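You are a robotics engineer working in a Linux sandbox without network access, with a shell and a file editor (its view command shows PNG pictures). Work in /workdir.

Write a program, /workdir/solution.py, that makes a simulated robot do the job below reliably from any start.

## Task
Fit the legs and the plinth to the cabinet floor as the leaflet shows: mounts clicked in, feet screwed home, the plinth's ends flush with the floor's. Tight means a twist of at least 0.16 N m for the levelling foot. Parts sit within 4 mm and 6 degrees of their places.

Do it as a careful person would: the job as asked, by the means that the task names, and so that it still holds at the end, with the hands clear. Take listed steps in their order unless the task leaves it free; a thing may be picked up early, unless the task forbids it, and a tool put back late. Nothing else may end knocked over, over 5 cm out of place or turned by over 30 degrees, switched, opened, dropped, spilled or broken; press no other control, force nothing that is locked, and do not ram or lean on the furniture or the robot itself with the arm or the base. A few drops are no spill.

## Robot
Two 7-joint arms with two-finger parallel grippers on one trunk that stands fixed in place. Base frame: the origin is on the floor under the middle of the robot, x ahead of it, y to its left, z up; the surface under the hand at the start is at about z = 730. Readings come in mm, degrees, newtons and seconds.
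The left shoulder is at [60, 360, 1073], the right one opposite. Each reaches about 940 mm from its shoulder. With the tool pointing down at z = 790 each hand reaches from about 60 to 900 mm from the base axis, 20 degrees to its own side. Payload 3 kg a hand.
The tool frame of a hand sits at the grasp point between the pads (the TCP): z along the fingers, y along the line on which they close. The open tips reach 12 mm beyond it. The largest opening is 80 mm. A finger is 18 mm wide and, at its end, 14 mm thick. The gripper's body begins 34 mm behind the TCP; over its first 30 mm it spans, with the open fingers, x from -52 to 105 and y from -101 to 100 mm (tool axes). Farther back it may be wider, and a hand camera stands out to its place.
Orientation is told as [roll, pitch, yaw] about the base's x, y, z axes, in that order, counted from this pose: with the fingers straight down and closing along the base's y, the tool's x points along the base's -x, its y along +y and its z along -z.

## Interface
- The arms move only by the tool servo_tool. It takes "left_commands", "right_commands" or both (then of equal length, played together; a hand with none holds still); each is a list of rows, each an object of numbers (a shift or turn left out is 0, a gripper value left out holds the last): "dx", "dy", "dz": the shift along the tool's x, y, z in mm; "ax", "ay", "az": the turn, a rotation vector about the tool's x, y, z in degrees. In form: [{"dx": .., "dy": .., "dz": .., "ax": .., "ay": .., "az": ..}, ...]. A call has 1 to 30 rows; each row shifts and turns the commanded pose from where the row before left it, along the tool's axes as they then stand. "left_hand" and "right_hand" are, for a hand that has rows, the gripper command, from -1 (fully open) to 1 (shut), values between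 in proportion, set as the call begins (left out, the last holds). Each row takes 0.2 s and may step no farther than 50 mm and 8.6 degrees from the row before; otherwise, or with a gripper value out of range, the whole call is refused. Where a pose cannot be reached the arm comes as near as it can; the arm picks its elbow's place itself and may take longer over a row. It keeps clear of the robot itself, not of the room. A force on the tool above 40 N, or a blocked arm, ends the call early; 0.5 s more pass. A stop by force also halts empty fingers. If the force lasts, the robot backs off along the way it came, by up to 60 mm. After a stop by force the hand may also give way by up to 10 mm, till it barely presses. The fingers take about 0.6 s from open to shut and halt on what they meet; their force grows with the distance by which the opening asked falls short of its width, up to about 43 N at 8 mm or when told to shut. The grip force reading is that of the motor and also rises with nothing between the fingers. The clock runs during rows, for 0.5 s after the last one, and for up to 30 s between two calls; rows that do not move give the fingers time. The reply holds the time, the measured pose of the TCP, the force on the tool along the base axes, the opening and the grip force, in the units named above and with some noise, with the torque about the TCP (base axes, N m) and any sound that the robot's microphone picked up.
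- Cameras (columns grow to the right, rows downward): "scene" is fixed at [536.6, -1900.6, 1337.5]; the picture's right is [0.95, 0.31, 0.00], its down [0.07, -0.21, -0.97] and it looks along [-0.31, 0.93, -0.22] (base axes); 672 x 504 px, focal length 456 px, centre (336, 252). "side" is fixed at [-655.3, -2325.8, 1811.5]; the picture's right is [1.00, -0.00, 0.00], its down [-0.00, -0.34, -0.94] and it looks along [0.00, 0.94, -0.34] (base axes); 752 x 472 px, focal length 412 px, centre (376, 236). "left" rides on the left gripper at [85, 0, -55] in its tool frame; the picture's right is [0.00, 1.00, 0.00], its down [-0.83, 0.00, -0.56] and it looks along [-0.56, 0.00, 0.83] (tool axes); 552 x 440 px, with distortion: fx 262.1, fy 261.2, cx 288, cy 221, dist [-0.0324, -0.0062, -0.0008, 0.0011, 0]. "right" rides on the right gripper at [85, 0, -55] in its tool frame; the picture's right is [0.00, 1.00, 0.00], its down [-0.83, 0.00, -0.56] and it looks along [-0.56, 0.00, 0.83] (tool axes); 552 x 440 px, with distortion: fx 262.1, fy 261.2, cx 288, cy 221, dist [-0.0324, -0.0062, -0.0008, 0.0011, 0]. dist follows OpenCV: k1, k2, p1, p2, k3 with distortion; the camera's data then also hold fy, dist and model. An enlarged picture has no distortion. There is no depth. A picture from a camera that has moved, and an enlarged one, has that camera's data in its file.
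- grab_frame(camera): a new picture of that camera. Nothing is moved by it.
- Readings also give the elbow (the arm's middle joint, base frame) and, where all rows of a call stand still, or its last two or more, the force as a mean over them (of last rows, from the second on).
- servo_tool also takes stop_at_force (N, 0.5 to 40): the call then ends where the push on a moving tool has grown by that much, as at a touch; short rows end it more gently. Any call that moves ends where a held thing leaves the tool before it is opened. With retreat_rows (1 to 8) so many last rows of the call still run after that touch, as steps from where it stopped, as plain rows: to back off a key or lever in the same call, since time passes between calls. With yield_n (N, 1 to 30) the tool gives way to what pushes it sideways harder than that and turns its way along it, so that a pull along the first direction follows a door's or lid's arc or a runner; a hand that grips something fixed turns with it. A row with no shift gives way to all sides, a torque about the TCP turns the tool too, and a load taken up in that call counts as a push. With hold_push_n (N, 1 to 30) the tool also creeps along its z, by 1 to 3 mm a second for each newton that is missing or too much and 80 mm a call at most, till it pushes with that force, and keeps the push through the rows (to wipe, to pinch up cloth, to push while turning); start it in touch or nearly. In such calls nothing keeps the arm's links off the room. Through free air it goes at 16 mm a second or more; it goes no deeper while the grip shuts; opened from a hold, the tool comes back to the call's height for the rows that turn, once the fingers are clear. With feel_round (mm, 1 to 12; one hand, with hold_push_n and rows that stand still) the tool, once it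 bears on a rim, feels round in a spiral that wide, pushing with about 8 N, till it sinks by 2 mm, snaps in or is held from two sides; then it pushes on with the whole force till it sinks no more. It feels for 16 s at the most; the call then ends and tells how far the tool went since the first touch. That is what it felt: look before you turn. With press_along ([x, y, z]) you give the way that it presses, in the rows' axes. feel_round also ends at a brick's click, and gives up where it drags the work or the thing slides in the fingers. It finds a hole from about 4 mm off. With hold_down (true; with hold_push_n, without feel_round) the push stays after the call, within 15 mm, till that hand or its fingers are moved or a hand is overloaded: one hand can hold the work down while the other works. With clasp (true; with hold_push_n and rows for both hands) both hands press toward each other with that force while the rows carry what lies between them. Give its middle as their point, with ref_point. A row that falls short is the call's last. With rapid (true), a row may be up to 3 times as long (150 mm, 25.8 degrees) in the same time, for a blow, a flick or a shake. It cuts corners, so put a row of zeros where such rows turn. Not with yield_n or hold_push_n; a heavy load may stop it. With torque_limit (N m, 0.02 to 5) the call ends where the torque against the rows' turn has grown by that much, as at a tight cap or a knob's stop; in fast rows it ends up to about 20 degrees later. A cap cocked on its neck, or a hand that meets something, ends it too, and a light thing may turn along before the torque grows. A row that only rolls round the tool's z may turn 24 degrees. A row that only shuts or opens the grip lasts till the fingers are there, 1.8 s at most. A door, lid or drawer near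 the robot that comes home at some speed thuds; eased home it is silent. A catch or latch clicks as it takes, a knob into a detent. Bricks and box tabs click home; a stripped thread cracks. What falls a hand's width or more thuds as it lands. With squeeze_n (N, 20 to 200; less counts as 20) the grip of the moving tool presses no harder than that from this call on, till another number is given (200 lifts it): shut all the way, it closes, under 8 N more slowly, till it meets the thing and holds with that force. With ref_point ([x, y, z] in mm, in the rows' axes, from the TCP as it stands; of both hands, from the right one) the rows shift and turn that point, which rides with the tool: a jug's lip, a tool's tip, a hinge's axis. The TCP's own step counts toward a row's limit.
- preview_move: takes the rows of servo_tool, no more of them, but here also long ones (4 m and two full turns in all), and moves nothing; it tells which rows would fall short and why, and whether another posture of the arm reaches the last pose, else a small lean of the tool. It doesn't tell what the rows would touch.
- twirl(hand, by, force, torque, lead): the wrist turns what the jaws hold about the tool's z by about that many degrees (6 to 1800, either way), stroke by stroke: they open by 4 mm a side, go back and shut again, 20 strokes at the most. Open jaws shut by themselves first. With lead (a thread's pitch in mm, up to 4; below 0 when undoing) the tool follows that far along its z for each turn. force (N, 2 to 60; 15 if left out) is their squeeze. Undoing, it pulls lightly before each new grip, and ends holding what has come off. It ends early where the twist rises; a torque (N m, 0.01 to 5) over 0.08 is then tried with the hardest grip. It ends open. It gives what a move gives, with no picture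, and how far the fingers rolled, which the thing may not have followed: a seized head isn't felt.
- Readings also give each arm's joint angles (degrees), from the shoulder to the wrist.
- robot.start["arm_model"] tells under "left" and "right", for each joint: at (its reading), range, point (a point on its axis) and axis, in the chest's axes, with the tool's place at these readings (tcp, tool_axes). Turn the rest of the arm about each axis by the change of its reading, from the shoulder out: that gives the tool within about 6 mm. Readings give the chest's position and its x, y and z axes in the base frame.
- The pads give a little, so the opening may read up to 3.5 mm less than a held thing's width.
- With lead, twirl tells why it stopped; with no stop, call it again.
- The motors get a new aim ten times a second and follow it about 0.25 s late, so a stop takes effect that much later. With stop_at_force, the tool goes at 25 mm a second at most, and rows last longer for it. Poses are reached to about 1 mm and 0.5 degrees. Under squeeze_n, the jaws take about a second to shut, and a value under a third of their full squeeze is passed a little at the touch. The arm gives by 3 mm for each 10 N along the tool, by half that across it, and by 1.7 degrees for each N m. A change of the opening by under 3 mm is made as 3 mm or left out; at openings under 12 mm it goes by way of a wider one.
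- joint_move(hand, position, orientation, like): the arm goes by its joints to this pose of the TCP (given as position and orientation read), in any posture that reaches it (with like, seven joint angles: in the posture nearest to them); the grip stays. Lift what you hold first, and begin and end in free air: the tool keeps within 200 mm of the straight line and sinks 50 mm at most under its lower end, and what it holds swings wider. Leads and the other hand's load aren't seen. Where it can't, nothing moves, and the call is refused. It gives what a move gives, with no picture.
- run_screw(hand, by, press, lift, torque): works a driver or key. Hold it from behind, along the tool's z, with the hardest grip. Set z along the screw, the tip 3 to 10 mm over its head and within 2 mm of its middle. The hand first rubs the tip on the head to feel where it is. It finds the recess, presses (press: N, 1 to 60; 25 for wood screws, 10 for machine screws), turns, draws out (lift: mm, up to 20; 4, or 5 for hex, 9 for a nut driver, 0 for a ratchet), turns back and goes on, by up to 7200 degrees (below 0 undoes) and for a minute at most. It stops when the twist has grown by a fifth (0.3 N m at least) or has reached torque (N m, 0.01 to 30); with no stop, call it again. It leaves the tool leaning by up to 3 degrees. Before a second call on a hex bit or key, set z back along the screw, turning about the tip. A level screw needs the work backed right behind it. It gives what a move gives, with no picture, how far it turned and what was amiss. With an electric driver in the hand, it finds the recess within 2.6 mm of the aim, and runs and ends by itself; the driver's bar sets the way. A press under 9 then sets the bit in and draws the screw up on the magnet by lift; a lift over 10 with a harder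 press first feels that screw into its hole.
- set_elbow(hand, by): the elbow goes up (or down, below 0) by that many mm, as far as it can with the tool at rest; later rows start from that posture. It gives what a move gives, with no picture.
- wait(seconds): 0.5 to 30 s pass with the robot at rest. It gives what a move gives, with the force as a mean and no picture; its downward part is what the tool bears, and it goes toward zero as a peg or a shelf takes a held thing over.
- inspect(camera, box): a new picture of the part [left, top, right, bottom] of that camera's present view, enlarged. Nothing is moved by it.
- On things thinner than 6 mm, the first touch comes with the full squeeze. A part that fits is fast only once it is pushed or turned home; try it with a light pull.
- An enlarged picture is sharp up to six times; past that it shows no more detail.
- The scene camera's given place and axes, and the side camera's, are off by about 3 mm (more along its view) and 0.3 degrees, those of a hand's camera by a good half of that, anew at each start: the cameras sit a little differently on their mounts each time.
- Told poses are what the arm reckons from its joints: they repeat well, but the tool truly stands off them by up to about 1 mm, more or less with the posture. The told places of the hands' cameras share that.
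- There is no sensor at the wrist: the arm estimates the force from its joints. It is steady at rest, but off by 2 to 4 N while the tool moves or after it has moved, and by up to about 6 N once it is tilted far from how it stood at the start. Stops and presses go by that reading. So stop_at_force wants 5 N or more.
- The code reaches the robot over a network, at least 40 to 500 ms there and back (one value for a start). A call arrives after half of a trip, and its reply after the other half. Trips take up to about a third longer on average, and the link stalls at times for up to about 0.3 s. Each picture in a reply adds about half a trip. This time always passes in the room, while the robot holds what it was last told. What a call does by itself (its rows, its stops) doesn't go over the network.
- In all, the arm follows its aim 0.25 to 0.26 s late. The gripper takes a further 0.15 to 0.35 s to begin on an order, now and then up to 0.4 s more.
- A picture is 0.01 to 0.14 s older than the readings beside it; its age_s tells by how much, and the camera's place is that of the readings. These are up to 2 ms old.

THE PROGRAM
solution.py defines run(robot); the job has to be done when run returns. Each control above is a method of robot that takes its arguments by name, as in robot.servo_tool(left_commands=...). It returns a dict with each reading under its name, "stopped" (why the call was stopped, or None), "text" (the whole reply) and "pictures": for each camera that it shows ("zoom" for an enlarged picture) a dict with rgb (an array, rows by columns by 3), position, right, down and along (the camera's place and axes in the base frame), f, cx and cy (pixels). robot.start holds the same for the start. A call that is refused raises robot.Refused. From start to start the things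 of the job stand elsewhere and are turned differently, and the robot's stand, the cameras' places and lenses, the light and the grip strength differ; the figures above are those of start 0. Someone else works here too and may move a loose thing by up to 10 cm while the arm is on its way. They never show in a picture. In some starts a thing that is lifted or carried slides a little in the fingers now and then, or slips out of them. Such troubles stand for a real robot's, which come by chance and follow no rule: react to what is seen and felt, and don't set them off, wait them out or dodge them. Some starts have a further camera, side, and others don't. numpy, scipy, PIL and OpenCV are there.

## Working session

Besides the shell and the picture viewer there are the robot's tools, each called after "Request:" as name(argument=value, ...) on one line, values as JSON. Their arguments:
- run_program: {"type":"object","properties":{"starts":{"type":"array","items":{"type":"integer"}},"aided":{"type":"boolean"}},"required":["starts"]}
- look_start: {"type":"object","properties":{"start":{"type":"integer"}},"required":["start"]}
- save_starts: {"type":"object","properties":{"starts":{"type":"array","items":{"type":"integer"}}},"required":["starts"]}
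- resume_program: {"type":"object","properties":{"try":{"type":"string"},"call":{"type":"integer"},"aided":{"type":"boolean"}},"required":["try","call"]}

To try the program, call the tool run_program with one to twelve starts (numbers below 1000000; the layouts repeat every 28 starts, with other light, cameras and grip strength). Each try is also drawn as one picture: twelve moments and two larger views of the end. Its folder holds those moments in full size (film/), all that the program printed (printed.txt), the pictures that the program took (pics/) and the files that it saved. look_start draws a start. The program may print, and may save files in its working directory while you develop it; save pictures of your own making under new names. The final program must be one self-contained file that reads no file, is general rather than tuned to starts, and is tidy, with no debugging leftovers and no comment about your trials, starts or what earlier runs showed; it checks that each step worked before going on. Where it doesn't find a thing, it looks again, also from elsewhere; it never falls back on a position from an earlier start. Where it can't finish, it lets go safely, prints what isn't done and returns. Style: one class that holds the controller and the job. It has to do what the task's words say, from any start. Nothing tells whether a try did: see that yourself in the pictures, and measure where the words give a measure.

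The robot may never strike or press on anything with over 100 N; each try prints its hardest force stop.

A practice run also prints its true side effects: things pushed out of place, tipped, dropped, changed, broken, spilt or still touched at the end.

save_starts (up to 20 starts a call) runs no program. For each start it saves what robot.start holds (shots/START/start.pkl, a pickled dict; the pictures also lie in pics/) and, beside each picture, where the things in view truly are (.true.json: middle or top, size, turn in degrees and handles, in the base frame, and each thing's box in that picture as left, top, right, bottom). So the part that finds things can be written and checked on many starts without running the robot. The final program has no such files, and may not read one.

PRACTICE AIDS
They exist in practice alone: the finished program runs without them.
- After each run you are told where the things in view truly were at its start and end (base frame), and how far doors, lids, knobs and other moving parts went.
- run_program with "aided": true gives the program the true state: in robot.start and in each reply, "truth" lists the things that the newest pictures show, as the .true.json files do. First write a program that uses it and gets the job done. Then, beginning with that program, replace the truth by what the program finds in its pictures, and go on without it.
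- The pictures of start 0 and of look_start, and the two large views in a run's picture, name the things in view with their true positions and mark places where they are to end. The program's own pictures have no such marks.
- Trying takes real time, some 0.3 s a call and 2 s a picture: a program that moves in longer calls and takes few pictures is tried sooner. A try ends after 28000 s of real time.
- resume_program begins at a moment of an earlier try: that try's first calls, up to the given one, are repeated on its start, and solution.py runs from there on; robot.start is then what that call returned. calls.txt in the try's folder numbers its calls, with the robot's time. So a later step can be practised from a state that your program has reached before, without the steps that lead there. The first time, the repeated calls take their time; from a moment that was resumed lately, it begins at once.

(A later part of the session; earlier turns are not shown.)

```bash
cd /workdir; cat dev/p3_find.py dev/p4_plan.py
```

```text
# ---------------------------------------------------------------- finding things

CELL, LAYER = 2.0, 4.0
GRID_X, GRID_Y = np.arange(-60, 1360, CELL), np.arange(-1040, 1040, CELL)


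def cells(points):
    """Row and column of the grid under each point."""
    index = np.round((np.atleast_2d(points)[:, :2] - [GRID_X[0], GRID_Y[0]]) / CELL).astype(int)
    return tuple(index.clip(0, [len(GRID_X) - 1, len(GRID_Y) - 1]).T)


def zone(centre, x0, x1, y0, y1):
    """The cells of the grid, short of its borders, within a rectangle that is counted from a centre."""
    x, y = GRID_X[:, None] - centre[0], GRID_Y - centre[1]
    return (x > x0) & (x < x1) & (y > y0) & (y < y1) & (np.abs(GRID_X[:, None] - 650) < 470) & (np.abs(GRID_Y) < 780)


def footprint(corners, grow=0):
    """The cells of the grid under a convex body."""
    out = np.zeros((len(GRID_X), len(GRID_Y)), np.uint8)
    outline = cv2.convexHull(np.int32(np.c_[cells(corners)[::-1]]))
    cv2.fillConvexPoly(out, outline, 1)
    cv2.polylines(out, [outline], True, 1, 1 + grow)
    return out > 0


def sighted(kind, at, score):
    """A thing as it is first seen."""
    return Record(kind=kind, pose=at, score=score, pegs_known=False, studied=False, moves=0)


def placed(things):
    return [(SHAPES[thing.kind], thing.pose) for thing in things]


def corners(thing):
    return apply(thing.pose, SHAPES[thing.kind].corners)


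def middle(thing):
    return apply(thing.pose, SHAPES[thing.kind].middle)


def apart(first, second):
    """The level distance between two points."""
    return float(np.hypot(first[0] - second[0], first[1] - second[1]))


def resting(kind, rotation, spot, level):
    """The pose of a thing that lies turned like this with its middle over a spot."""
    body = SHAPES[kind]
    return pose(rotation, np.r_[spot[:2] - (rotation @ body.middle)[:2], level - (body.corners @ rotation[2]).min()])


def uprighted(kind, at):
    """A pose that leans only by the error of its fit, set straight."""
    if lean(at) > 5:
        return at
    rotation, centre = turn(Z, heading(at[:3, 0])), SHAPES[kind].middle
    return pose(rotation, apply(at, centre) - rotation @ centre)


def silhouette(view, bodies, grow=0):
    """The pixels that these bodies cover."""
    covered = np.zeros(view.size[::-1], np.uint8)
    for body, at in bodies:
        for solid in body.solids:
            outline = cv2.convexHull(np.int32(8 * project(view, apply(at, solid.corners))))
            cv2.fillConvexPoly(covered, outline, 1, shift=3)
    return cv2.dilate(covered, np.ones((2 * grow + 1,) * 2)) if grow else covered


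def clear_pixels(view, bodies):
    """How much each pixel counts: nothing where the hand or these bodies are, little where it looks aslant."""
    clear = cv2.erode(1 - silhouette(view, view.blockers + bodies), np.ones((7, 7)), borderValue=0)
    pixels = np.dstack([*np.meshgrid(*map(np.arange, view.size)), np.ones(clear.shape)])
    steepness = -unit(pixels @ np.linalg.inv(view.lens).T) @ view.pose[2, :3]
    return np.float32(clear * np.clip((steepness - 0.55) / 0.3, 0, 1))


def laid_flat(view, image, box, height):
    """An image drawn onto a level plane, over a box (two slices) of the grid."""
    xs, ys = GRID_X[box[0]], GRID_Y[box[1]]
    plane = np.c_[CELL * Y, CELL * X, [xs[0], ys[0], height] - view.pose[:3, 3]]
    return cv2.warpPerspective(image, view.lens @ view.pose[:3, :3].T @ plane, (len(ys), len(xs)),
                               flags=cv2.INTER_LINEAR | cv2.WARP_INVERSE_MAP)


def edge_layers(views, covers):
    """A function that gives, for each level plane above the table, the edges on which the views agree there."""
    images = [(view, np.log(view.rgb.astype(np.float32) + 14), clear_pixels(view, covers)) for view in views]

    @lru_cache(maxsize=None)
    def layer(index):
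        total = np.zeros((3, len(GRID_X), len(GRID_Y)), np.float32)
        for view, image, clear in images:
            (top, bottom), (left, right) = cells(view.pose[:3, 3] + [[-640], [640]])
            box = np.s_[top:bottom + 1, left:right + 1]
            flat, weight = (laid_flat(view, item, box, TABLE + index * LAYER) for item in (image, clear))
            total[(slice(None), *box)] += *edge_marks(flat, 0.15) * weight, weight
        return total[:2] / (total[2] + 0.2)

    return layer


def match_from_above(layer, kind, at, box):
    """How well a thing's edges, as seen from above, are there when it is shifted to each cell of a box."""
    body, up = SHAPES[kind], at[2, :3]
    facing, other = (normals @ up > 0.03 for normals in (body.faces, body.others))
    index = np.flatnonzero(np.where(body.outline_only, facing ^ other, facing | other)
                           & (np.abs(body.tangents @ up) < 0.86) & (apply(at, body.points)[:, 2] < TABLE + 120))
    index = index[~hidden(body.solids, body.points[index], 1e5 * up)][::2]
    points, tangents = apply(at, body.points[index]), body.tangents[index] @ at[:3, :3].T
    doubled = 2 * np.arctan2(tangents[:, 1], tangents[:, 0])
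    marks = np.c_[np.cos(doubled), np.sin(doubled)]
    marks -= marks.mean(0) * (1 if kind in NEEDED else 0.5)
    marks = np.float32(marks / np.sqrt(len(marks) * np.square(marks).sum()))
    rows, columns = box
    total = np.zeros((rows.stop - rows.start, columns.stop - columns.start), np.float32)
    for (i, j, k), mark in zip(np.round((points - TABLE * Z) / [CELL, CELL, LAYER]).astype(int), marks):
        window = layer(k)[:, rows.start + i:rows.stop + i, columns.start + j:columns.stop + j]
        total += mark[0] * window[0] + mark[1] * window[1]
    return total


def candidates(layer, kind, area, level, count, rests=None):
    """The best few places and poses for a kind of thing that rests on a level within an area of the grid."""
    box = ndimage.find_objects(area.astype(int))[0]
    best, chosen, poses = np.zeros(area[box].shape, np.float32), np.zeros(area[box].shape, int), []
    for rotation, period, step, weight in RESTS[kind][:rests]:
        for yaw in np.arange(0, period, step):
            poses.append(resting(kind, turn(Z, yaw) @ rotation, np.zeros(2), level))
            score = weight * match_from_above(layer, kind, poses[-1], box) * area[box]
            chosen[score > best] = len(poses) - 1
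            best = np.maximum(best, score)
    peaks = np.argwhere((best == ndimage.maximum_filter(best, 25)) & (best > 0.1))
    things = [sighted(kind, shifted(poses[chosen[i, j]], [GRID_X[box[0]][i], GRID_Y[box[1]][j], 0]), best[i, j])
              for i, j in peaks]
    return sorted(things, key=lambda thing: -thing.score)[:count]


def find_fixture(layer, views, kind, area, level):
    """The one thing of a large kind within an area, or None."""
    things = candidates(layer, kind, area, level, 4)
    slack, reaches = [0.01, 0.01, 1, 2, 2, 0.3], (4, 3, 3)
    if kind == "stand":
        things = [sighted(kind, thing.pose @ pose(position=(across, along, 0)), thing.score)
                  for thing in things[:2] for across in range(-20, 21, 4) for along in (-8, 0, 8)]
    if kind == "leaflet":
        slack, reaches = [1, 6, 3, 15, 25, 2], (24, 16, 12, 8, 6, 4, 3)
    for thing in things:
        thing.pose = fit_pose(views, SHAPES[kind], thing.pose, slack, reaches)
        thing.score *= edge_score(views, SHAPES[kind], thing.pose)
    return max((thing for thing in things if thing.score > 0.08), key=lambda thing: thing.score, default=None)


def find_plinth(layer, views, area, known):
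    """The pose and score of the plinth where it stands or leans: most likely near a known pose, else within an area."""
    body, fits = SHAPES["plinth"], []
    starts = [(at, 1.2) for at in known]
    starts += [(thing.pose, 1) for level in (TABLE, FLOOR_TOP) for thing in candidates(layer, "plinth", area, level, 8)]
    for (start, weight), along in product(starts, range(-36, 37, 12)):
        at = fit_pose(views, body, start @ pose(position=along * Y), [2, 6, 2, 4, 10, 4], (8, 6, 5, 4, 3, 3))
        fits.append((at, weight * edge_score(views, body, at)))
    return max(fits, key=lambda fit: fit[1])


def thinned(things, rivals):
    """The things, best first, that have no more than so many better ones at their place."""
    kept = []
    for thing in sorted(things, key=lambda thing: -thing.score):
        if sum(apart(middle(thing), middle(other)) < 34 for other in kept) <= rivals:
            kept.append(thing)
    return kept


def find_parts(views, wanted, grounds, covers, doubts):
    """What may be the wanted parts, likeliest first.

    Grounds hold an area, its level and how many ways to lie count there; doubts are finds that proved false.
    """
    layer = edge_layers(views, covers)
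    found = [thing for kind in wanted for area, level, rests in grounds
             for thing in candidates(layer, kind, area, level, 12, rests)]
    for thing in found:
        thing.score *= 0.8 ** sum(kind == thing.kind and apart(spot, middle(thing)) < 15 for kind, spot in doubts)
    things = thinned(found, 1)[:2 * sum(wanted.values()) + 14]
    for thing in things:
        at = fit_pose(views, SHAPES[thing.kind], thing.pose, [1, 1, 8, 3, 3, 1], (5, 4, 3, 3))
        thing.pose = uprighted(thing.kind, at)
        thing.score *= np.sqrt(edge_score(views, SHAPES[thing.kind], at))
    winners = thinned(things, 0)
    for thing in things:
        thing.score = thing.score if any(thing is winner for winner in winners) else min(0.85 * thing.score, 0.16)
    return [thing for thing in thinned(things, 1) if thing.score > 0.07]


def emptied(view, things):
    """A view with these parts painted out."""
    rgb = cv2.inpaint(view.rgb, silhouette(view, placed(things), 6), 3, cv2.INPAINT_TELEA)
    return Record(rgb=rgb, pose=view.pose, lens=view.lens, blurred={})


def novelty(view, empty):
    """For each pixel, from -1 to 1, how surely it shows something that a view from the same place didn't."""
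    marks = np.c_[square(200) + view.pose[:2, 3], np.full(4, FLOOR_TOP)]
    warp = cv2.getPerspectiveTransform(*(np.float32(project(each, marks)) for each in (empty, view)))
    change = log_image(view) - cv2.warpPerspective(log_image(empty), warp, view.size, borderMode=cv2.BORDER_REPLICATE)
    change -= np.median(change, (0, 1))
    darker = -change.mean(2)
    tint = np.linalg.norm(change + darker[..., None], axis=2)
    sure = cv2.morphologyEx(np.maximum(tint / 0.11, darker / 0.45), cv2.MORPH_OPEN, np.ones((3, 3)))
    return np.clip(3 * sure - 3, -1, 1)


def shows_as_new(views, thing):
    """Whether the views show something new over most of a part's silhouette."""
    news = np.concatenate([view.news[silhouette(view, placed([thing])) > 0] for view in views])
    return news.sum() > 0.3 * np.abs(news).sum() + 50


def new_spots(views, area):
    """The few points above an area of the grid that most of the views show as new."""
    box, heights = ndimage.find_objects(area.astype(int))[0], TABLE + np.arange(12, 110, 8)
    layers = [sum(laid_flat(view, view.news, box, z) for view in views)
              / (sum(laid_flat(view, np.abs(view.news), box, z) for view in views) + 0.7) * area[box] for z in heights]
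    sure = ndimage.uniform_filter(np.array(layers), (2, 9, 9))
    peaks = np.argwhere((sure == ndimage.maximum_filter(sure, (2 * len(heights), 25, 25))) & (sure > 0.15))
    peaks = sorted(peaks, key=lambda peak: -sure[tuple(peak)])[:4]
    return [np.array([GRID_X[box[0]][i], GRID_Y[box[1]][j], heights[k]]) for k, i, j in peaks]


def any_turns(kind):
    """Turns of a part that are spread evenly over all the ways that it may lie."""
    count, period = 200, RESTS[kind][0][1]
    leans = np.degrees(np.arccos(np.linspace(1, -1, count)))
    return [turn(Z, 137.5 * index) @ turn(Y, leans[index]) @ turn(Z, spin)
            for index in range(count) for spin in np.arange(0, period, 360 if kind == "foot" else 22.5)]


def patch_round(view, image, spot):
    """A view's image round a spot in pixels of 1.7 mm, and a smaller view for the stencils that slide over it."""
    zoom = apply(inverse(view.pose), spot)[2] / view.lens[1, 1] / 1.7
    warp = np.c_[zoom * np.eye(3)[:, :2], [*(36 - zoom * project(view, spot)[0]), 1]]
    image = cv2.warpAffine(image, warp[:2] + [0, 0, 32], (136, 136), borderMode=cv2.BORDER_REPLICATE)
    return Record(image=image, pose=view.pose, lens=warp @ view.lens, size=np.array([72, 72]), blockers=[])


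def any_poses(patches, kind, spot, stencil):
    """A part near a spot in all its turns, best first by how well its stencils match the patches, with these merits."""
    body, places, found = SHAPES[kind], spot + np.mgrid[-33:34:2.2, -33:34:2.2, -24:25:4].reshape(3, -1).T, []
    shifts = [np.int32(np.round(project(patch, places)) - 4).clip(0, 64) @ [1, 65] for patch in patches]
    likely = np.exp(-np.square((places - spot) / 70).sum(1))
    for rotation in any_turns(kind):
        at = pose(rotation, spot - rotation @ body.middle)
        merit = likely * sum(cv2.matchTemplate(patch.image, stencil(patch, body, at), cv2.TM_CCORR).ravel()[shift]
                             for patch, shift in zip(patches, shifts))
        merit[places[:, 2] - spot[2] + apply(at, body.corners)[:, 2].min() < TABLE - 7] = -np.inf
        found.append((shifted(at, places[merit.argmax()] - spot), merit.max()))
    return sorted(found, key=lambda each: -each[1])


def stray(views, kind, spot):
    """A part near a spot, turned any way, whose silhouettes best cover what is new in the views."""
    patches = sorted((patch_round(view, view.news, spot) for view in views),
                     key=lambda patch: -np.abs(patch.image[44:92, 44:92]).sum())[:4]
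    return sighted(kind, *any_poses(patches, kind, spot, lambda patch, *body: np.float32(silhouette(patch, [body])))[0])


def drawn_edges(patch, body, at):
    image, (pixels, stencil) = np.zeros((*patch.size, 2), np.float32), edge_stencil(patch, body, at)
    np.add.at(image, tuple(np.int32(np.round(pixels)).T[::-1]), stencil.T)
    return image


def free_fit(views, kind, spot, ground):
    """Of all poses of a part near a spot and above the ground, the one that close views confirm best, and its score.

    The views disagree by a few mm, so each is scored after a small fit of its own.
    """
    body, fits = SHAPES[kind], []
    patches = [patch_round(view, log_image(view, 4), spot) for view in views]
    for patch in patches:
        patch.image = np.dstack(edge_marks(patch.image, 0.04))
    for start, _ in any_poses(patches, kind, spot, drawn_edges)[:30]:
        at = fit_pose(views, body, start, [15, 15, 15, 5, 5, 5], (7, 6, 5, 4, 4, 3, 3))
        own = [fit_pose([view], body, at, [4, 4, 4, 2, 2, 2], (3, 3, 2, 2, 1.2, 0.8)) for view in views]
        skin = apply(at, body.skin)
        buried = np.mean(skin[:, 2] < ground[cells(skin)] - 5)
        covered = np.mean([blocked(view, skin) for view in views])
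        score = np.mean([edge_score([view], body, each) for view, each in zip(views, own)])
        fits.append((at, score - buried - 0.4 * covered ** 2))
    return max(fits, key=lambda fit: fit[1])


def best_fit(views, kind, starts, slack, axes=np.eye(3), enough=0.85, tries=8):
    """The best pose, and its score, that the fits give from where these starts match the last of the pictures."""
    body, best = SHAPES[kind], (starts[0], 0.0)
    for start in slides(views[-1], body, starts, axes * np.square(slack[3:]) @ axes.T)[:tries]:
        at = fit_pose(views, body, start, slack, (3, 2, 2, 1.2, 1.2, 0.8, 0.6), axes)
        best = max(best, (at, edge_score(views, body, at)), key=lambda fit: fit[1])
        if best[1] > enough:
            break
    return best

# ---------------------------------------------------------------- room for the hand

MARGINS = {14: 0.0, 8: 0.5, 4: 1.5, 2: 4.0}

# Where a part may be gripped firmly enough to fit it: a point, the closing line (None: any across its axis), the
# width and a cost.
FIRM_GRIPS = {
    "mount": [((0, 0, 14.5), axis, 30, 0) for axis in (X, Y)],
    "clip": [((0, 0, 9), Y, 37.4, 0)],
    "leg": [((0, 0, 66), None, 29, 0), ((0, 0, 48), None, 29, 0.7), ((0, 0, 32), None, 29, 1.5)],
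    "foot": [((0, 0, 8), None, 46, 0)],
    "plinth": [((0, y, 69), X, 10, abs(y) / 20) for y in range(-120, 121, 20)],
}
# Where else it may be gripped only to move it.
ROUGH_GRIPS = {
    "mount": [(off * np.cross(Z, axis) + 1.5 * Z, axis, 52, 4 + abs(off) / 10)
              for axis in (X, Y) for off in (0, -16, 16)]
             + [((0, 0, -6), X, 40, 7)] + [((x, 0, -6), Y, 7.8, 7) for x in (-16, 16)],
    "clip": [((13.4, 0, 9), X, 64, 5), ((30.4, 0, 27), Y, 31.7, 5), ((44, 0, 9), Y, 31.7, 5)]
            + [((x, y, 9), Z, 18, 5) for x, y in ((-17, 0), (0, -17), (0, 17))],
    "leg": [((0, 0, 10), axis, 22, 4) for axis in (X, Y)],
    "foot": [((0, 0, -9), None, 17.6, 5)] + [((*point, 8), Z, 15.7, 5) for point in circle(19, sides=8)],
}
SKEW = 14

# The leans at which a part may be let go on the table; from most of them it tips over into a more upright rest.
LEANS = {"mount": (0, 27, 45, 60, 105, 118), "clip": (0, 25, 45, 90), "leg": (0, 90), "foot": (0, 39, 55, 90, 100)}


def box_points(boxes, spacing):
    clouds = []
    for box in boxes:
        steps = [np.linspace(low, high, int((high - low) / spacing) + 2) for low, high in box.reshape(3, 2)]
        grid = np.stack(np.meshgrid(*steps), -1).reshape(-1, 3)
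        clouds.append(grid[((grid == box[::2]) | (grid == box[1::2])).any(1)])
    return np.vstack(clouds)


@lru_cache(maxsize=None)
def finger_points(gap):
    return box_points(finger_boxes(gap), 4)


PALM = np.vstack([box_points(PALM_BOXES, 8)] + [np.c_[circle(46), np.full(32, z)] for z in range(-200, -105, 10)])
HULL = np.vstack([box_points(PALM_BOXES, 300), PALM[-320::4]])
BOWL = np.array([turn(Z, yaw) @ turn(Y, dip) @ X for dip in range(0, 91, 10) for yaw in range(0, 360, 10 + dip // 3)])


def headroom(tools):
    """How far above the table the hand, short of its fingers, is in one pose or in each of several."""
    return (tools[..., 2, :3] @ HULL.T).min(-1) + tools[..., 2, 3] - TABLE


def wrist_centre(tool, shoulder):
    """Where the forearm ends: beside the tool's axis, on the side of the shoulder."""
    hub = tool[:3, 3] - 207 * tool[:3, 2]
    return hub + 88 * unit(shoulder - hub - (shoulder - hub) @ tool[:3, 2] * tool[:3, 2])


def wrist_bend(tool, reach):
    """How many degrees the tool points above the line of the forearm, with the elbow up and the wrist at that reach."""
    stretch = np.linalg.norm(reach)
    dip = np.degrees(np.arccos((393 ** 2 + stretch ** 2 - 327 ** 2) / (2 * 393 * stretch))) + 12
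    above = turn(unit(np.array([-reach[1], reach[0], 0])), dip - 90) @ reach / stretch
    return np.degrees(np.arcsin(above @ tool[:3, 2]))


def arm_points(tool, shoulder):
    """Points on the hand behind the fingers, on the wrist and under the end of the forearm."""
    wrist = wrist_centre(tool, shoulder)
    inward = unit(unit(shoulder - wrist) + 0.15 * Z)
    across = unit(np.cross(tool[:3, 2], inward))
    centres = wrist + np.array([-45 * across, 0 * across, 45 * across, 60 * inward, 120 * inward])
    return np.vstack([apply(tool, PALM), (centres[:, None] + 56 * BOWL).reshape(-1, 3)])


def height_maps(centre, bodies):
    """The height of all that stands on the table, and the same grown sideways by each margin.

    Beyond the workplace round the centre, the room counts as taken.
    """
    heights = np.where(np.abs(GRID_Y - centre[1]) > 600, TABLE + 240, TABLE) + 700 * (GRID_X[:, None] > centre[0] + 400)
    heights = heights.astype(np.float32)
    for body, at in bodies:
        for solid in body.solids:
            points = apply(at, solid.corners)
            rows, columns = cells(points)
            box = np.s_[rows.min():rows.max() + 1, columns.min():columns.max() + 1]
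            top = np.full(heights[box].shape, points[:, 2].max())
            for normal, offset in zip(solid.normals @ at[:3, :3].T, solid.offsets):
                if normal[2] > 0.2:
                    rest = offset + normal @ at[:3, 3] - normal[0] * GRID_X[box[0], None] - normal[1] * GRID_Y[box[1]]
                    top = np.minimum(top, rest / normal[2])
            heights[box] = np.maximum(heights[box], top * footprint(points)[box])
    discs = {margin: cv2.getStructuringElement(cv2.MORPH_ELLIPSE, (margin + 1, margin + 1)) for margin in MARGINS}
    return {0: heights, **{margin: cv2.dilate(heights, disc) for margin, disc in discs.items()}}


def crowding(room, points):
    """The cost of the margin that these points keep from everything; endless if they keep none."""
    under = cells(points)
    return next((cost for margin, cost in MARGINS.items() if (points[:, 2] > room[margin][under] + 1).all()), np.inf)


def closing_lines(thing, axis, skewed):
    """The directions, either way round, in which the fingers may close on a part: square to it or skewed."""
    rotation = thing.pose[:3, :3]
    if axis is not None:
        lines = [rotation @ axis, -rotation @ axis]
    else:
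        level = unit(np.cross(rotation[:, 2], Z)) if 1 < lean(thing.pose) < 179 else rotation[:, 0]
        lines = [turn(rotation[:, 2], degrees) @ level for degrees in range(0, 360, 15)]
    if skewed:
        others = [other for other in rotation.T[2 * (axis is None):] if abs(other @ lines[0]) < 0.5]
        lines = [unit(line + np.tan(np.radians(skew)) * other)
                 for line in lines for other in others for skew in (-SKEW, SKEW)]
    return [line for line in lines if abs(line[2]) < 0.55]


def grasps(thing, most_slant):
    """The ways to grip a part: firm ones that far off its axis at most, or with None any.

    Back is the way out; spots are the places on the pads (tool x and z) where the grip may lie.
    """
    up, grips = thing.pose[:3, 2], [(*grip, True) for grip in FIRM_GRIPS[thing.kind]]
    spots = [(0, z) for z in (0, 3, 6, 8.5, 11.5)]
    if most_slant is None:
        grips += [(*grip, False) for grip in ROUGH_GRIPS[thing.kind]]
        spots += [(7, 5), (-7, 5), (7, 10.5), (-7, 10.5)]
    for (point, axis, width, cost, firm), skewed in product(grips, (False, True)[:1 + (most_slant is None)]):
        for closing in closing_lines(thing, axis, skewed):
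            back = unit(Z - closing[2] * closing)
            coaxial = np.degrees(np.arctan2(np.cross(back, up) @ closing, back @ up))
            for pitch in wrapped(coaxial, 7.5) + np.arange(-60, 61, 7.5):
                along = turn(closing, pitch) @ -back
                slant = np.degrees(np.arccos(np.clip(-along @ up, -1, 1)))
                tool = pose(np.c_[np.cross(closing, along), closing, along], apply(thing.pose, point))
                hides_seat = bool(most_slant) and thing.kind == "clip" and tool[:3, 0] @ thing.pose[:3, 0] > 0
                if slant <= (most_slant or 180) and headroom(tool) > -12:
                    yield Record(tool=tool, back=back, width=width + 5 * skewed, firm=firm and not skewed, spots=spots,
                                 cost=cost + 5 * skewed + 5 * hides_seat + 0.03 * slant + 4 * abs(closing[2]))


def grips_cleanly(thing, tool, grasp):
    """Whether the hand comes down round a part, and closes, without touching it anywhere but at the grip."""
    points = np.vstack([finger_points(grasp.width + 2), finger_points(min(grasp.width + 14, 80)),
                        PALM[PALM[:, 2] > -60]])
    local = inverse(thing.pose)
    points = apply(local @ tool, points[np.linalg.norm(points, axis=1) < 90])
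    return not hidden(SHAPES[thing.kind].solids, points, 1e5 * local[:3, :3] @ grasp.back, grow=0.8).any()


def straightenings(thing):
    """The turns in which a part may be let go on the table: ever less upright ones, and at last the present one."""
    rotation, now = thing.pose[:3, :3], lean(thing.pose)
    axes = [unit(np.cross(rotation[:, 2], Z))] if 5 < now < 172 else [rotation[:, 0], rotation[:, 1]]
    leans = [then for then in LEANS[thing.kind] if then < now - 20]
    return [[turn(axis, now - then) @ rotation for axis in axes] for then in leans] + [[rotation]]


def free_run(room, thing, way):
    """How far a part can slide along a level way before it meets something."""
    skin = apply(thing.pose, SHAPES[thing.kind].skin)
    buried = [np.sum(room[0][cells(skin + far * way)] > skin[:, 2] + 5) for far in range(0, 81, 5)]
    return 5 * next((index for index, count in enumerate(buried[1:]) if count > buried[0] + 3), 16)


def shoves(thing, way, length):
    """The cost, start and run of each way to move a part with shut fingers: push it from behind or stroke its top."""
    skin, centre = apply(thing.pose, SHAPES[thing.kind].skin), middle(thing)
    low, top = np.sort(skin[:, 2])[[0, -1]]
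    behind = centre + (((skin - centre) @ way).min() - 19) * way
    crest = skin[skin[:, 2] > top - 3]
    crest = crest.mean(0) + max(((crest - crest.mean(0)) @ way).max() - 9, 0) * way
    tilts = [0 * X] + [turn(Z, bearing) @ X * tilt for tilt in (30, 45) for bearing in range(0, 360, 30)]
    for yaw, tilt in product(range(0, 360, 30), tilts):
        tool = tool_pose((0, 0, 0), yaw, tilt)
        tips = apply(tool, finger_points(0))
        for height in (low + 6, centre[2], top - 10):
            yield (height - low) / 10, shifted(tool, np.r_[behind[:2], height + 12]), (length + 5) * way
        yield 8, shifted(tool, crest + 3 * Z - tips[tips[:, 2] < tips[:, 2].min() + 1].mean(0)), 28 * way - 15 * Z
```

```bash
cd /workdir; sed -n 1,400p dev/p5_ctrl.py
```

```text
# ---------------------------------------------------------------- the job

CRUISE = TABLE + 220
PARKED = {hand: tool_pose([330, 560 * SIDE[hand], 1120], -80 * SIDE[hand]) for hand in HANDS}
SURVEY = [(480, 450, 70, False), (480, 150, 70, False), (725, 150, 100, True), (725, 450, 100, True)]

# How each part is fitted: what it goes on, how high over that its home is and in which yaws, how far above home it
# meets the rim and how far below the rim it counts as in, the push that it needs and how far the tool may slant.
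FITS = {
    "mount": Record(on="floor", height=0, yaws=(90, 270), rim=10.6, bite=3.5, push=30, slant=16),
    "clip": Record(on="mount", height=PLATE, yaws=(180,), rim=21, bite=3.5, push=30, slant=16),
    "leg": Record(on="mount", height=PLATE, yaws=range(0, 360, 90), rim=21, bite=5, push=8, slant=16),
    "foot": Record(on="leg", height=LEG_LENGTH, yaws=range(0, 360, 15), rim=13, bite=1.7, push=6, slant=1),
}
# How many degrees each part may be turned in the fingers, about the tool's axes.
PLAY = {"mount": (1.5, 5, 2), "clip": (0.05, 5, 0.05), "leg": (0.5, 5, 6), "foot": (0.5, 5, 0.01)}
FOOT_TWIST, FOOT_PITCH = 0.25, 3
STIFFNESS = 2.4  # N for each mm that the arm's aim lies under a tool that bears on something
SPREAD = 0.11  # mm that the tool gives away from the shoulder for each N that it presses down with


class Fitter:
    """Drives the two arms and does the job. A step that goes wrong raises RuntimeError and is tried afresh."""

    def __init__(self, robot):
        self.robot = robot
        self.reading = robot.start
        chest = np.array(robot.start["chest position"], float)
        self.shoulder = {hand: chest + robot.start["arm_model"][hand]["point"][0] for hand in HANDS}
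        self.wide = {hand: make_view(robot.start["pictures"][hand]) for hand in HANDS}
        self.aim = {hand: self.tool(hand) for hand in HANDS}
        self.hand = "left"
        self.floor = self.plinth = self.stand = self.held = None
        self.fixtures, self.loose, self.doubts, self.setbacks, self.sounds = [], [], [], [], ""
        self.fitted, self.pushed_from, self.clip_looks = [{} for _ in SEATS], [], []
        self.sweeps, self.vantage, self.empty, self.upset = 0, None, [], True

    # ------------------------------------------------------------ moving the working hand

    def command(self, name, **arguments):
        """Calls a control, listens and returns why it was stopped. After a pop, any mount may have come loose."""
        self.reading = getattr(self.robot, name)(**arguments)
        sounds = str(self.reading.get("heard", ""))
        self.sounds += sounds
        for stack in self.fitted:
            if "pop" in sounds and "mount" in stack:
                stack["mount"].fast = False
        dbg_reply(self, name, arguments)  #DBG
        return self.reading["stopped"]

    def tool(self, hand=None):
        hand = hand or self.hand
        angles = Rotation.from_euler("xyz", self.reading[hand + "_orientation"], degrees=True)
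        return pose(angles.as_matrix() @ DOWN, self.reading[hand + "_position"])

    def gap(self, hand=None):
        return self.reading[(hand or self.hand) + "_finger_gap"]

    def force(self):
        return np.array(self.reading[self.hand + "_ft_force"])

    def wrist_midway(self, hand, point):
        """The tool's yaw at a point when the wrist is midway between its stops."""
        return heading(point - self.shoulder[hand]) - 45 * SIDE[hand]

    def wrist_yaw(self, hand, tool):
        """The tool's yaw, counted the way round that the wrist can turn, and the angle left to the wrist's stops."""
        midway = self.wrist_midway(hand, tool[:3, 3])
        off = wrapped(yaw_and_tilt(tool)[0] - midway)
        return midway + off, 164 - abs(off)

    def path(self, goals, step=45.0, turn_step=7.5):
        """The poses on straight lines from the present aim through the goals."""
        poses = [self.aim[self.hand]]
        for goal in goals:
            start = poses[-1]
            (yaw0, _), (yaw1, _) = self.wrist_yaw(self.hand, start), self.wrist_yaw(self.hand, goal)
            tilt0, tilt1 = yaw_and_tilt(start)[1], yaw_and_tilt(goal)[1]
            swing = wrapped(yaw1 - yaw0) if abs(wrapped(yaw1 - yaw0)) < 8 else yaw1 - yaw0
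            degrees = np.hypot(swing, np.linalg.norm(tilt1 - tilt0))
            count = int(max(distance(start, goal) / step, degrees / turn_step)) + 1
            poses += [tool_pose(start[:3, 3] + share * (goal - start)[:3, 3], yaw0 + share * swing,
                                tilt0 + share * (tilt1 - tilt0)) for share in np.arange(1, count + 1) / count]
        return poses

    def rows(self, poses):
        """The steps from pose to pose. They are taken to a tenth only, so each makes up for the last's rounding."""
        rows, at = [], poses[0]
        for goal in poses[1:]:
            step = inverse(at) @ goal
            values = np.round(np.r_[step[:3, 3], turn_between(np.eye(4), step)], 1)
            rows.append(dict(zip(ROW_KEYS, values.tolist())))
            at = at @ pose(turn(values[3:], 1), values[:3])
        return {self.hand + "_commands": rows}

    def servo(self, poses, opening=None, touching=False, **options):
        """Plays the poses and keeps track of the arm's aim, which rows count from; it is never told."""
        if opening is not None:
            options[self.hand + "_hand"] = float(np.clip(1 - opening / 40, -1, 1))
        stopped = self.command("servo_tool", **self.rows(poses), **options)
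        tool = self.tool()
        aim = min(poses, key=lambda each: distance(each, tool)) if stopped else poses[-1]
        miss, twist = (tool - aim)[:3, 3], turn_between(aim, tool)
        if stopped or "hold_push_n" in options:
            sunk = self.force()[2] / STIFFNESS if self.force()[2] > 5 else 0
            aim = shifted(aim, miss * (np.abs(miss) > [4, 4, 0]) - sunk * Z)
        elif not touching:
            rotation = turn(twist, 1 if np.linalg.norm(twist) > 0.9 else 0.2) @ aim[:3, :3]
            aim = pose(rotation, aim[:3, 3] + miss * np.where(np.abs(miss) > 1.2, 1, 0.25))
        self.aim[self.hand] = aim
        return stopped

    def move(self, *goals, step=45.0, opening=None):
        """Goes through the poses in straight lines, and once more to the last if it has missed that."""
        for route in (goals, goals[-1:]):
            poses = self.path(route, step)
            for first in range(0, len(poses) - 1, 30):
                stopped = self.servo(poses[first:first + 31], opening)
                if stopped or np.linalg.norm(self.force()) > 20:
                    self.setbacks.append(goals[-1])
                    raise RuntimeError(f"the hand met something: {stopped}")
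            if distance(self.tool(), goals[-1]) < 2.5 and angle(self.tool(), goals[-1]) < 2:
                return
        if distance(self.tool(), goals[-1]) > 8 or angle(self.tool(), goals[-1]) > 5:
            self.setbacks.append(goals[-1])
            raise RuntimeError("the arm fell short")

    def rise(self, by, **options):
        self.move(shifted(self.aim[self.hand], by * Z), **options)

    def climb(self, height):
        """Goes straight up to a height, or as near to it as the arm can."""
        self.servo(self.path([shifted(self.aim[self.hand], max(height - self.tool()[2, 3], 0) * Z)], 20)[:31])

    def lower(self, goal, step=2.0):
        """Goes down till it touches; returns how far above the goal that is."""
        step = max(step, distance(self.aim[self.hand], goal) / 29)
        self.servo(self.path([goal], step), touching=True, stop_at_force=8)
        return self.tool()[2, 3] - goal[2, 3]

    def bear_down(self, force):
        """Loads the tool. The joints give outward under a load, so the aim goes inward as it sinks."""
        touch = self.aim[self.hand]
        inward = unit((self.shoulder[self.hand] - touch[:3, 3]) * [1, 1, 0])
        loaded = shifted(touch, min(force, 22) * (SPREAD * inward - Z / STIFFNESS))
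        self.servo(self.path([loaded, loaded], 1.2), touching=True)

    def press(self, force, rows=8, beyond=0.0):
        """Pushes straight down with a force; aiming some mm beyond that gives more than can be asked for."""
        aim = self.aim[self.hand]
        self.servo([aim] * (rows + 1), hold_push_n=force, press_along=(-aim[2, :3]).tolist())
        if beyond:
            self.servo(self.path([shifted(self.aim[self.hand], -beyond * Z)] * 4, 1), touching=True)

    def ease(self):
        """Takes the load off the tool."""
        self.servo(self.path([pose(self.aim[self.hand][:3, :3], self.tool()[:3, 3])], 5), touching=True)

    def set_fingers(self, opening):
        self.servo([self.aim[self.hand]] * 7, opening, touching=True)

    def hover(self, goal, within):
        """Comes straight down to a pose. A sideways step ends up to half a mm off, so it tries till one ends right."""
        for attempt in range(30):
            self.move(shifted(goal, turn(Z, 137 * attempt) @ [2.5, 0, 4]), shifted(goal, 4 * Z), goal, step=3)
            if apart(goal[:3, 3], self.tool()[:3, 3]) < within + 0.005 * attempt:
                break
        dbg(f"  hover {attempt} miss {np.round((goal - self.tool())[:3, 3], 2)} {np.round(turn_between(self.tool(), goal), 2)}")  #DBG

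    def load(self):
        """What the working hand holds."""
        return self.held if self.held and self.held.hand == self.hand else None

    def route(self, goal):
        """The corners of a free way up, over everything and on to above a pose, or None. A load is kept low."""
        hand, start, held = self.hand, self.aim[self.hand], self.load()
        if distance(start, goal) < 25 and angle(start, goal) < 20:
            return []
        room, gap = self.floor and self.room(), held.width + 10 if held else 80
        low = [(height, None) for height in np.arange(TABLE + 60, CRUISE, 20) if held]
        for height, depth in low + list(product((CRUISE, CRUISE + 110), (None, 470))):
            route = [shifted(end, max(height - end[2, 3], 0) * Z) for end in (start, goal)]
            if depth:
                route[1:1] = [tool_pose([depth, *end[1:3, 3]], yaw_and_tilt(end)[0]) for end in route]
            poses = self.path(route, 20)[len(self.path(route[:1], 20)) - (height < CRUISE):]
            poses = [shifted(tool, -18 * Z * (height < CRUISE)) for tool in poses]
            if room and any(self.crowding(room, hand, tool, gap, held) > MARGINS[8] for tool in poses):
                continue
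            text = self.robot.preview_move(**self.rows(self.path(route + [goal], 150, 25)[:31]))["text"]
            if "short" not in text:
                if held: dbg(f"  carry {held.kind} z {route[0][2, 3]:.0f} {route[-1][2, 3]:.0f} over {apart(start[:3, 3], goal[:3, 3]):.0f}")  #DBG
                return route
            dbg(f"  route {ps(goal)} {text[:300]}")  #DBG
        self.setbacks.append(goal)
        return None

    def go_over(self, goal, opening=None):
        """Takes the hand over everything and slowly down to a pose. False if there is no way."""
        route = self.route(goal)
        if route:
            self.move(*route, step=30 if self.load() else 45, opening=opening)
        if route is not None and not (route and distance(route[-1], goal) < 0.1):
            self.move(goal, step=14, opening=opening)
        return route is not None

    def drift(self):
        """How many degrees the shoulder has turned away from the wrist. With use, it drifts round to its stop."""
        way = wrist_centre(self.tool(), self.shoulder[self.hand]) - self.shoulder[self.hand]
        return self.reading[self.hand + "_joint angles"][0] + SIDE[self.hand] * heading(way)

    def park(self):
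        """Takes the empty hand out of the way. False if it can't get there.

        If the shoulder has drifted, or no straight way is left, the arm goes by its joints into its natural posture.
        """
        hand, place = self.hand, PARKED[self.hand][:3, 3]
        parked = distance(self.aim[hand], PARKED[hand]) < 30 or self.go_over(PARKED[hand], 80)
        if not parked:
            self.climb(place[2])
        if not parked or abs(self.drift()) > 22:
            dbg(f"unwind {hand} {parked} {self.drift():.0f} {np.round(self.reading[hand + '_joint angles'])}")  #DBG
            natural = [-SIDE[hand] * heading(place - self.shoulder[hand]), -40, 0, 148, 0, 72, -110]
            with suppress(self.robot.Refused):
                self.command("joint_move", hand=hand, position=place.tolist(),
                             orientation=[0, 0, yaw_and_tilt(PARKED[hand])[0]], like=natural)
                self.aim[hand] = self.tool()
            dbg(f"   now {self.drift():.0f} {np.round(self.reading[hand + '_joint angles'])} {self.reading['stopped']}")  #DBG
        return distance(self.tool(), PARKED[hand]) < 30

    def work_with(self, hand):
        """Parks the other hand and makes this one the working one. False if the other can't get out of the way."""
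        self.hand = OTHER[hand]
        if self.park():
            self.hand = hand
        return self.hand == hand

    def travel(self, hand, goal, opening=None):
        """Takes a hand to a pose. An empty one that finds no way, or drifts far, goes again by way of its park."""
        far = min(distance(self.aim[hand], goal), distance(self.aim[hand], PARKED[hand])) > 100
        arrived = self.work_with(hand) and self.go_over(goal, opening)
        if self.hand == hand and not self.load() and (not arrived or far and abs(self.drift()) > 75) and self.park():
            dbg(f"by way of the park to {ps(goal)}")  #DBG
            arrived = self.go_over(goal, opening)
        if not arrived:
            raise RuntimeError("no free way for the hand")

    # ------------------------------------------------------------ looking

    def look(self, target=None, span=None, hand=None):
        """A picture by a hand's camera: the whole, or enlarged to that span round a target."""
        hand = hand or self.hand
        if target is None:
            view = make_view(self.robot.grab_frame(camera=hand)["pictures"][hand])
        else:
            wide = self.wide[hand]
            wide.pose = self.tool(hand) @ CAMERA
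            depth = max(apply(inverse(wide.pose), target)[2], 40)
            size = np.clip(span * wide.lens[1, 1] / depth / wide.size[1], 1 / 6, 1) * wide.size
            corner = np.clip(project(wide, target)[0] - size / 2, 0, wide.size - size)
            box = [int(round(value)) for value in (*corner, *(corner + size))]
            view = make_view(self.robot.inspect(camera=hand, box=box)["pictures"]["zoom"])
        view.blockers = [(box_body(np.vstack([finger_boxes(self.gap(each)), PALM_BOXES[:1]])), self.tool(each))
                         for each in sorted({hand, self.hand})]
        return view

    def sweep(self, vantage=None):
        """Pictures of the whole table by both hands, from a given vantage or from a new one."""
        if vantage is None:
            vantage, self.sweeps = self.sweeps, self.sweeps + 1
        shift = (turn(Z, 137 * vantage) @ X * [35, 55, 0] - 12 * X) * (vantage > 0)
        views = []
        for hand in sorted(HANDS, key=lambda hand: hand != self.hand):
            for x, y, slope, facing_back in SURVEY:
                self.travel(hand, viewpoint([x, y * SIDE[hand], TABLE] + shift, 450, slope, 0, facing_back), 80)
                views.append(self.look())
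        return views

    def survey(self):
        """Finds all things on the table. Parts that have strayed show against the pictures of the first survey."""
        views = self.sweep(self.vantage)
        if not self.floor:
            self.find_fixtures(views)
            self.vantage = self.sweeps - 1
        before, self.loose = self.loose, []
        if self.empty:
            self.mark_news(views)
            self.loose = [thing for thing in before if thing.studied and shows_as_new(views, thing)]
        unsure = self.find_loose(views, before)
        while self.empty and self.missing() and self.find_stray(views):
            pass
        self.confirm(unsure)
        if self.missing():
            self.confirm(self.find_loose(self.sweep(), before))
        self.empty = self.empty or [emptied(view, self.loose) for view in views]
        dbg_things(self)  #DBG
        for thing in self.loose[:]:
            self.adopt(thing)
        if self.left_to_do() == ["plinth"]:
            self.look_for_plinth()

    def missing(self):
        """How many parts of each kind aren't accounted for."""
        kinds = [thing.kind for thing in self.loose + self.assembly()]
        return {kind: count - kinds.count(kind) for kind, count in NEEDED.items() if count > kinds.count(kind)}

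    def find_loose(self, views, before):
        """Notes the missing parts that plainly lie on the table, a board or the floor, and returns the unsure finds."""
        bare = zone(middle(self.floor), -75, 75, -135, 135)
        for thing in self.assembly():
            bare &= ~footprint(corners(thing), 8)
        grounds = [(self.workplace() & ~footprint(corners(self.floor), 18), TABLE + 1, None), (bare, FLOOR_TOP, None)]
        for board in self.fixtures[1:]:
            under = footprint(corners(board))
            grounds += [(under, TABLE + 7, 1), (under, corners(board)[:, 2].max(), None)]
        covers, unsure = placed([self.plinth, self.fixtures[0]] + self.assembly() + self.loose), []
        for thing in find_parts(views, self.missing(), grounds, covers, self.doubts):
            same = [old for old in before if old.kind == thing.kind and abs(lean(old.pose) - lean(thing.pose)) < 15
                    and apart(middle(old), middle(thing)) < 6]
            plain = same or thing.score > (0.22 if self.empty else 0.17) and lean(thing.pose) < 45
            if not plain or any(apart(spot, middle(thing)) < 25 for _, spot in self.doubts):
                unsure.append(thing)
            elif self.lacks(thing):
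                self.loose.append((same + [thing])[0])
        return unsure

    def lacks(self, thing, clear=17):
        """Whether a part of this kind is missing and no known part is nearer to this one than that."""
        return thing.kind in self.missing() and all(
            np.linalg.norm(middle(thing) - middle(other)) > clear for other in self.loose + self.assembly())

    def confirm(self, things):
        """Studies the likeliest of these finds for as long as parts are missing."""
        things = (thing for thing in things if self.lacks(thing, 30))
        for thing in islice(things, sum(self.missing().values()) + 2):
            if self.study(thing) and self.lacks(thing):
                self.loose.append(thing)

    def mark_news(self, views):
        """Marks what the views show as new, apart from the parts that are accounted for."""
        for view in views:
            news = novelty(view, min(self.empty, key=lambda empty: distance(empty.pose, view.pose)))
            screened = silhouette(view, placed([self.plinth, self.fixtures[0]]), 2)
            view.news = np.where(screened, news.clip(0), news)
            view.news *= clear_pixels(view, placed(self.loose + self.assembly()))

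    def find_stray(self, views):
        """Looks for one missing part, however it lies, where the pictures show something new. True if it is found."""
        self.mark_news(views)
        things = [stray(views, kind, spot) for spot in new_spots(views, self.workplace(460)) for kind in self.missing()]
        dbg(f"strays {[(t.kind, round(t.score), np.round(middle(t)).tolist(), round(lean(t.pose))) for t in things]}")  #DBG
        dbg_stray(self, views, things)  #DBG
        for thing in sorted(things, key=lambda thing: -thing.score)[:3]:
            if thing.score > 150 and self.study(thing) and self.lacks(thing):
                self.loose.append(thing)
                return True
        return False

    def study(self, thing):
        """Fits a part's pose, whatever it is, in close pictures from two or four sides. False if it isn't there."""
        spot, room, options, best = middle(thing), self.room(extra=[thing]), [], (None, 0)
        points = spot + 14 * np.array(list(product((-1, 1), repeat=3)))
        others = [self.plinth, self.fixtures[0]] + self.loose + self.assembly()
        blockers = placed(other for other in others if other is not thing)
        ground = height_maps(middle(self.floor), self.holders() + placed([self.floor, self.plinth]))[0]
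        for hand, slope, bearing in product(HANDS, (45, 60, 75, 90), range(0, 360, 30)):
            tool = viewpoint(spot, 270, slope, bearing + 11 * len(self.doubts))
            if self.strain(hand, tool) < np.inf and self.crowding(room, hand, tool, 80) == 0:
                covered = blocked(Record(pose=tool @ CAMERA, blockers=blockers), points).mean()
                options.append(Record(hand=hand, tool=tool, ray=(tool @ CAMERA)[:3, 2], cost=10 * covered))
        for _ in range(2):
            views = list(islice(self.close_views(options, spot, blockers + placed([self.floor])), 2))
            if len(views) == 2:
                best = max(best, free_fit(views, thing.kind, spot, ground), key=lambda fit: fit[1])
                for view in views: dbg_fit(view, "study", thing.kind, best[0] if best[1] else thing.pose, best[1], thing.pose)  #DBG
            if not 0.4 < best[1] < 0.7:
                break
            spot = apply(best[0], SHAPES[thing.kind].middle) if best[1] > 0.52 else spot
        if best[1] < (0.58 if thing.kind == "foot" else 0.52):
            self.doubts.append((thing.kind, middle(thing)))
            return False
        thing.pose, thing.studied, thing.pegs_known = uprighted(thing.kind, best[0]), True, False
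        return True

    def close_views(self, options, spot, blockers):
        """Pictures of a spot from the cheapest of these viewpoints, each from another side."""
        for _ in range(4 * bool(options)):
            best = min(options, key=lambda option: option.cost + self.strain(option.hand, option.tool)
                       + 2 * (option.hand != self.hand) + 0.005 * angle(option.tool, self.tool()))
            if self.work_with(best.hand) and self.go_over(best.tool, 80):
                for option in options:
                    option.cost += 20 * max(option.ray @ best.ray - 0.75, 0)
                view = self.look(spot, 130)
                view.blockers += blockers
                yield view

    def adopt(self, thing):
        """Takes a clip or foot that has fallen onto its seat for fitted: it may have caught and mustn't be pulled."""
        for seat in {"clip": FRONT, "foot": range(len(SEATS))}.get(thing.kind, ()):
```

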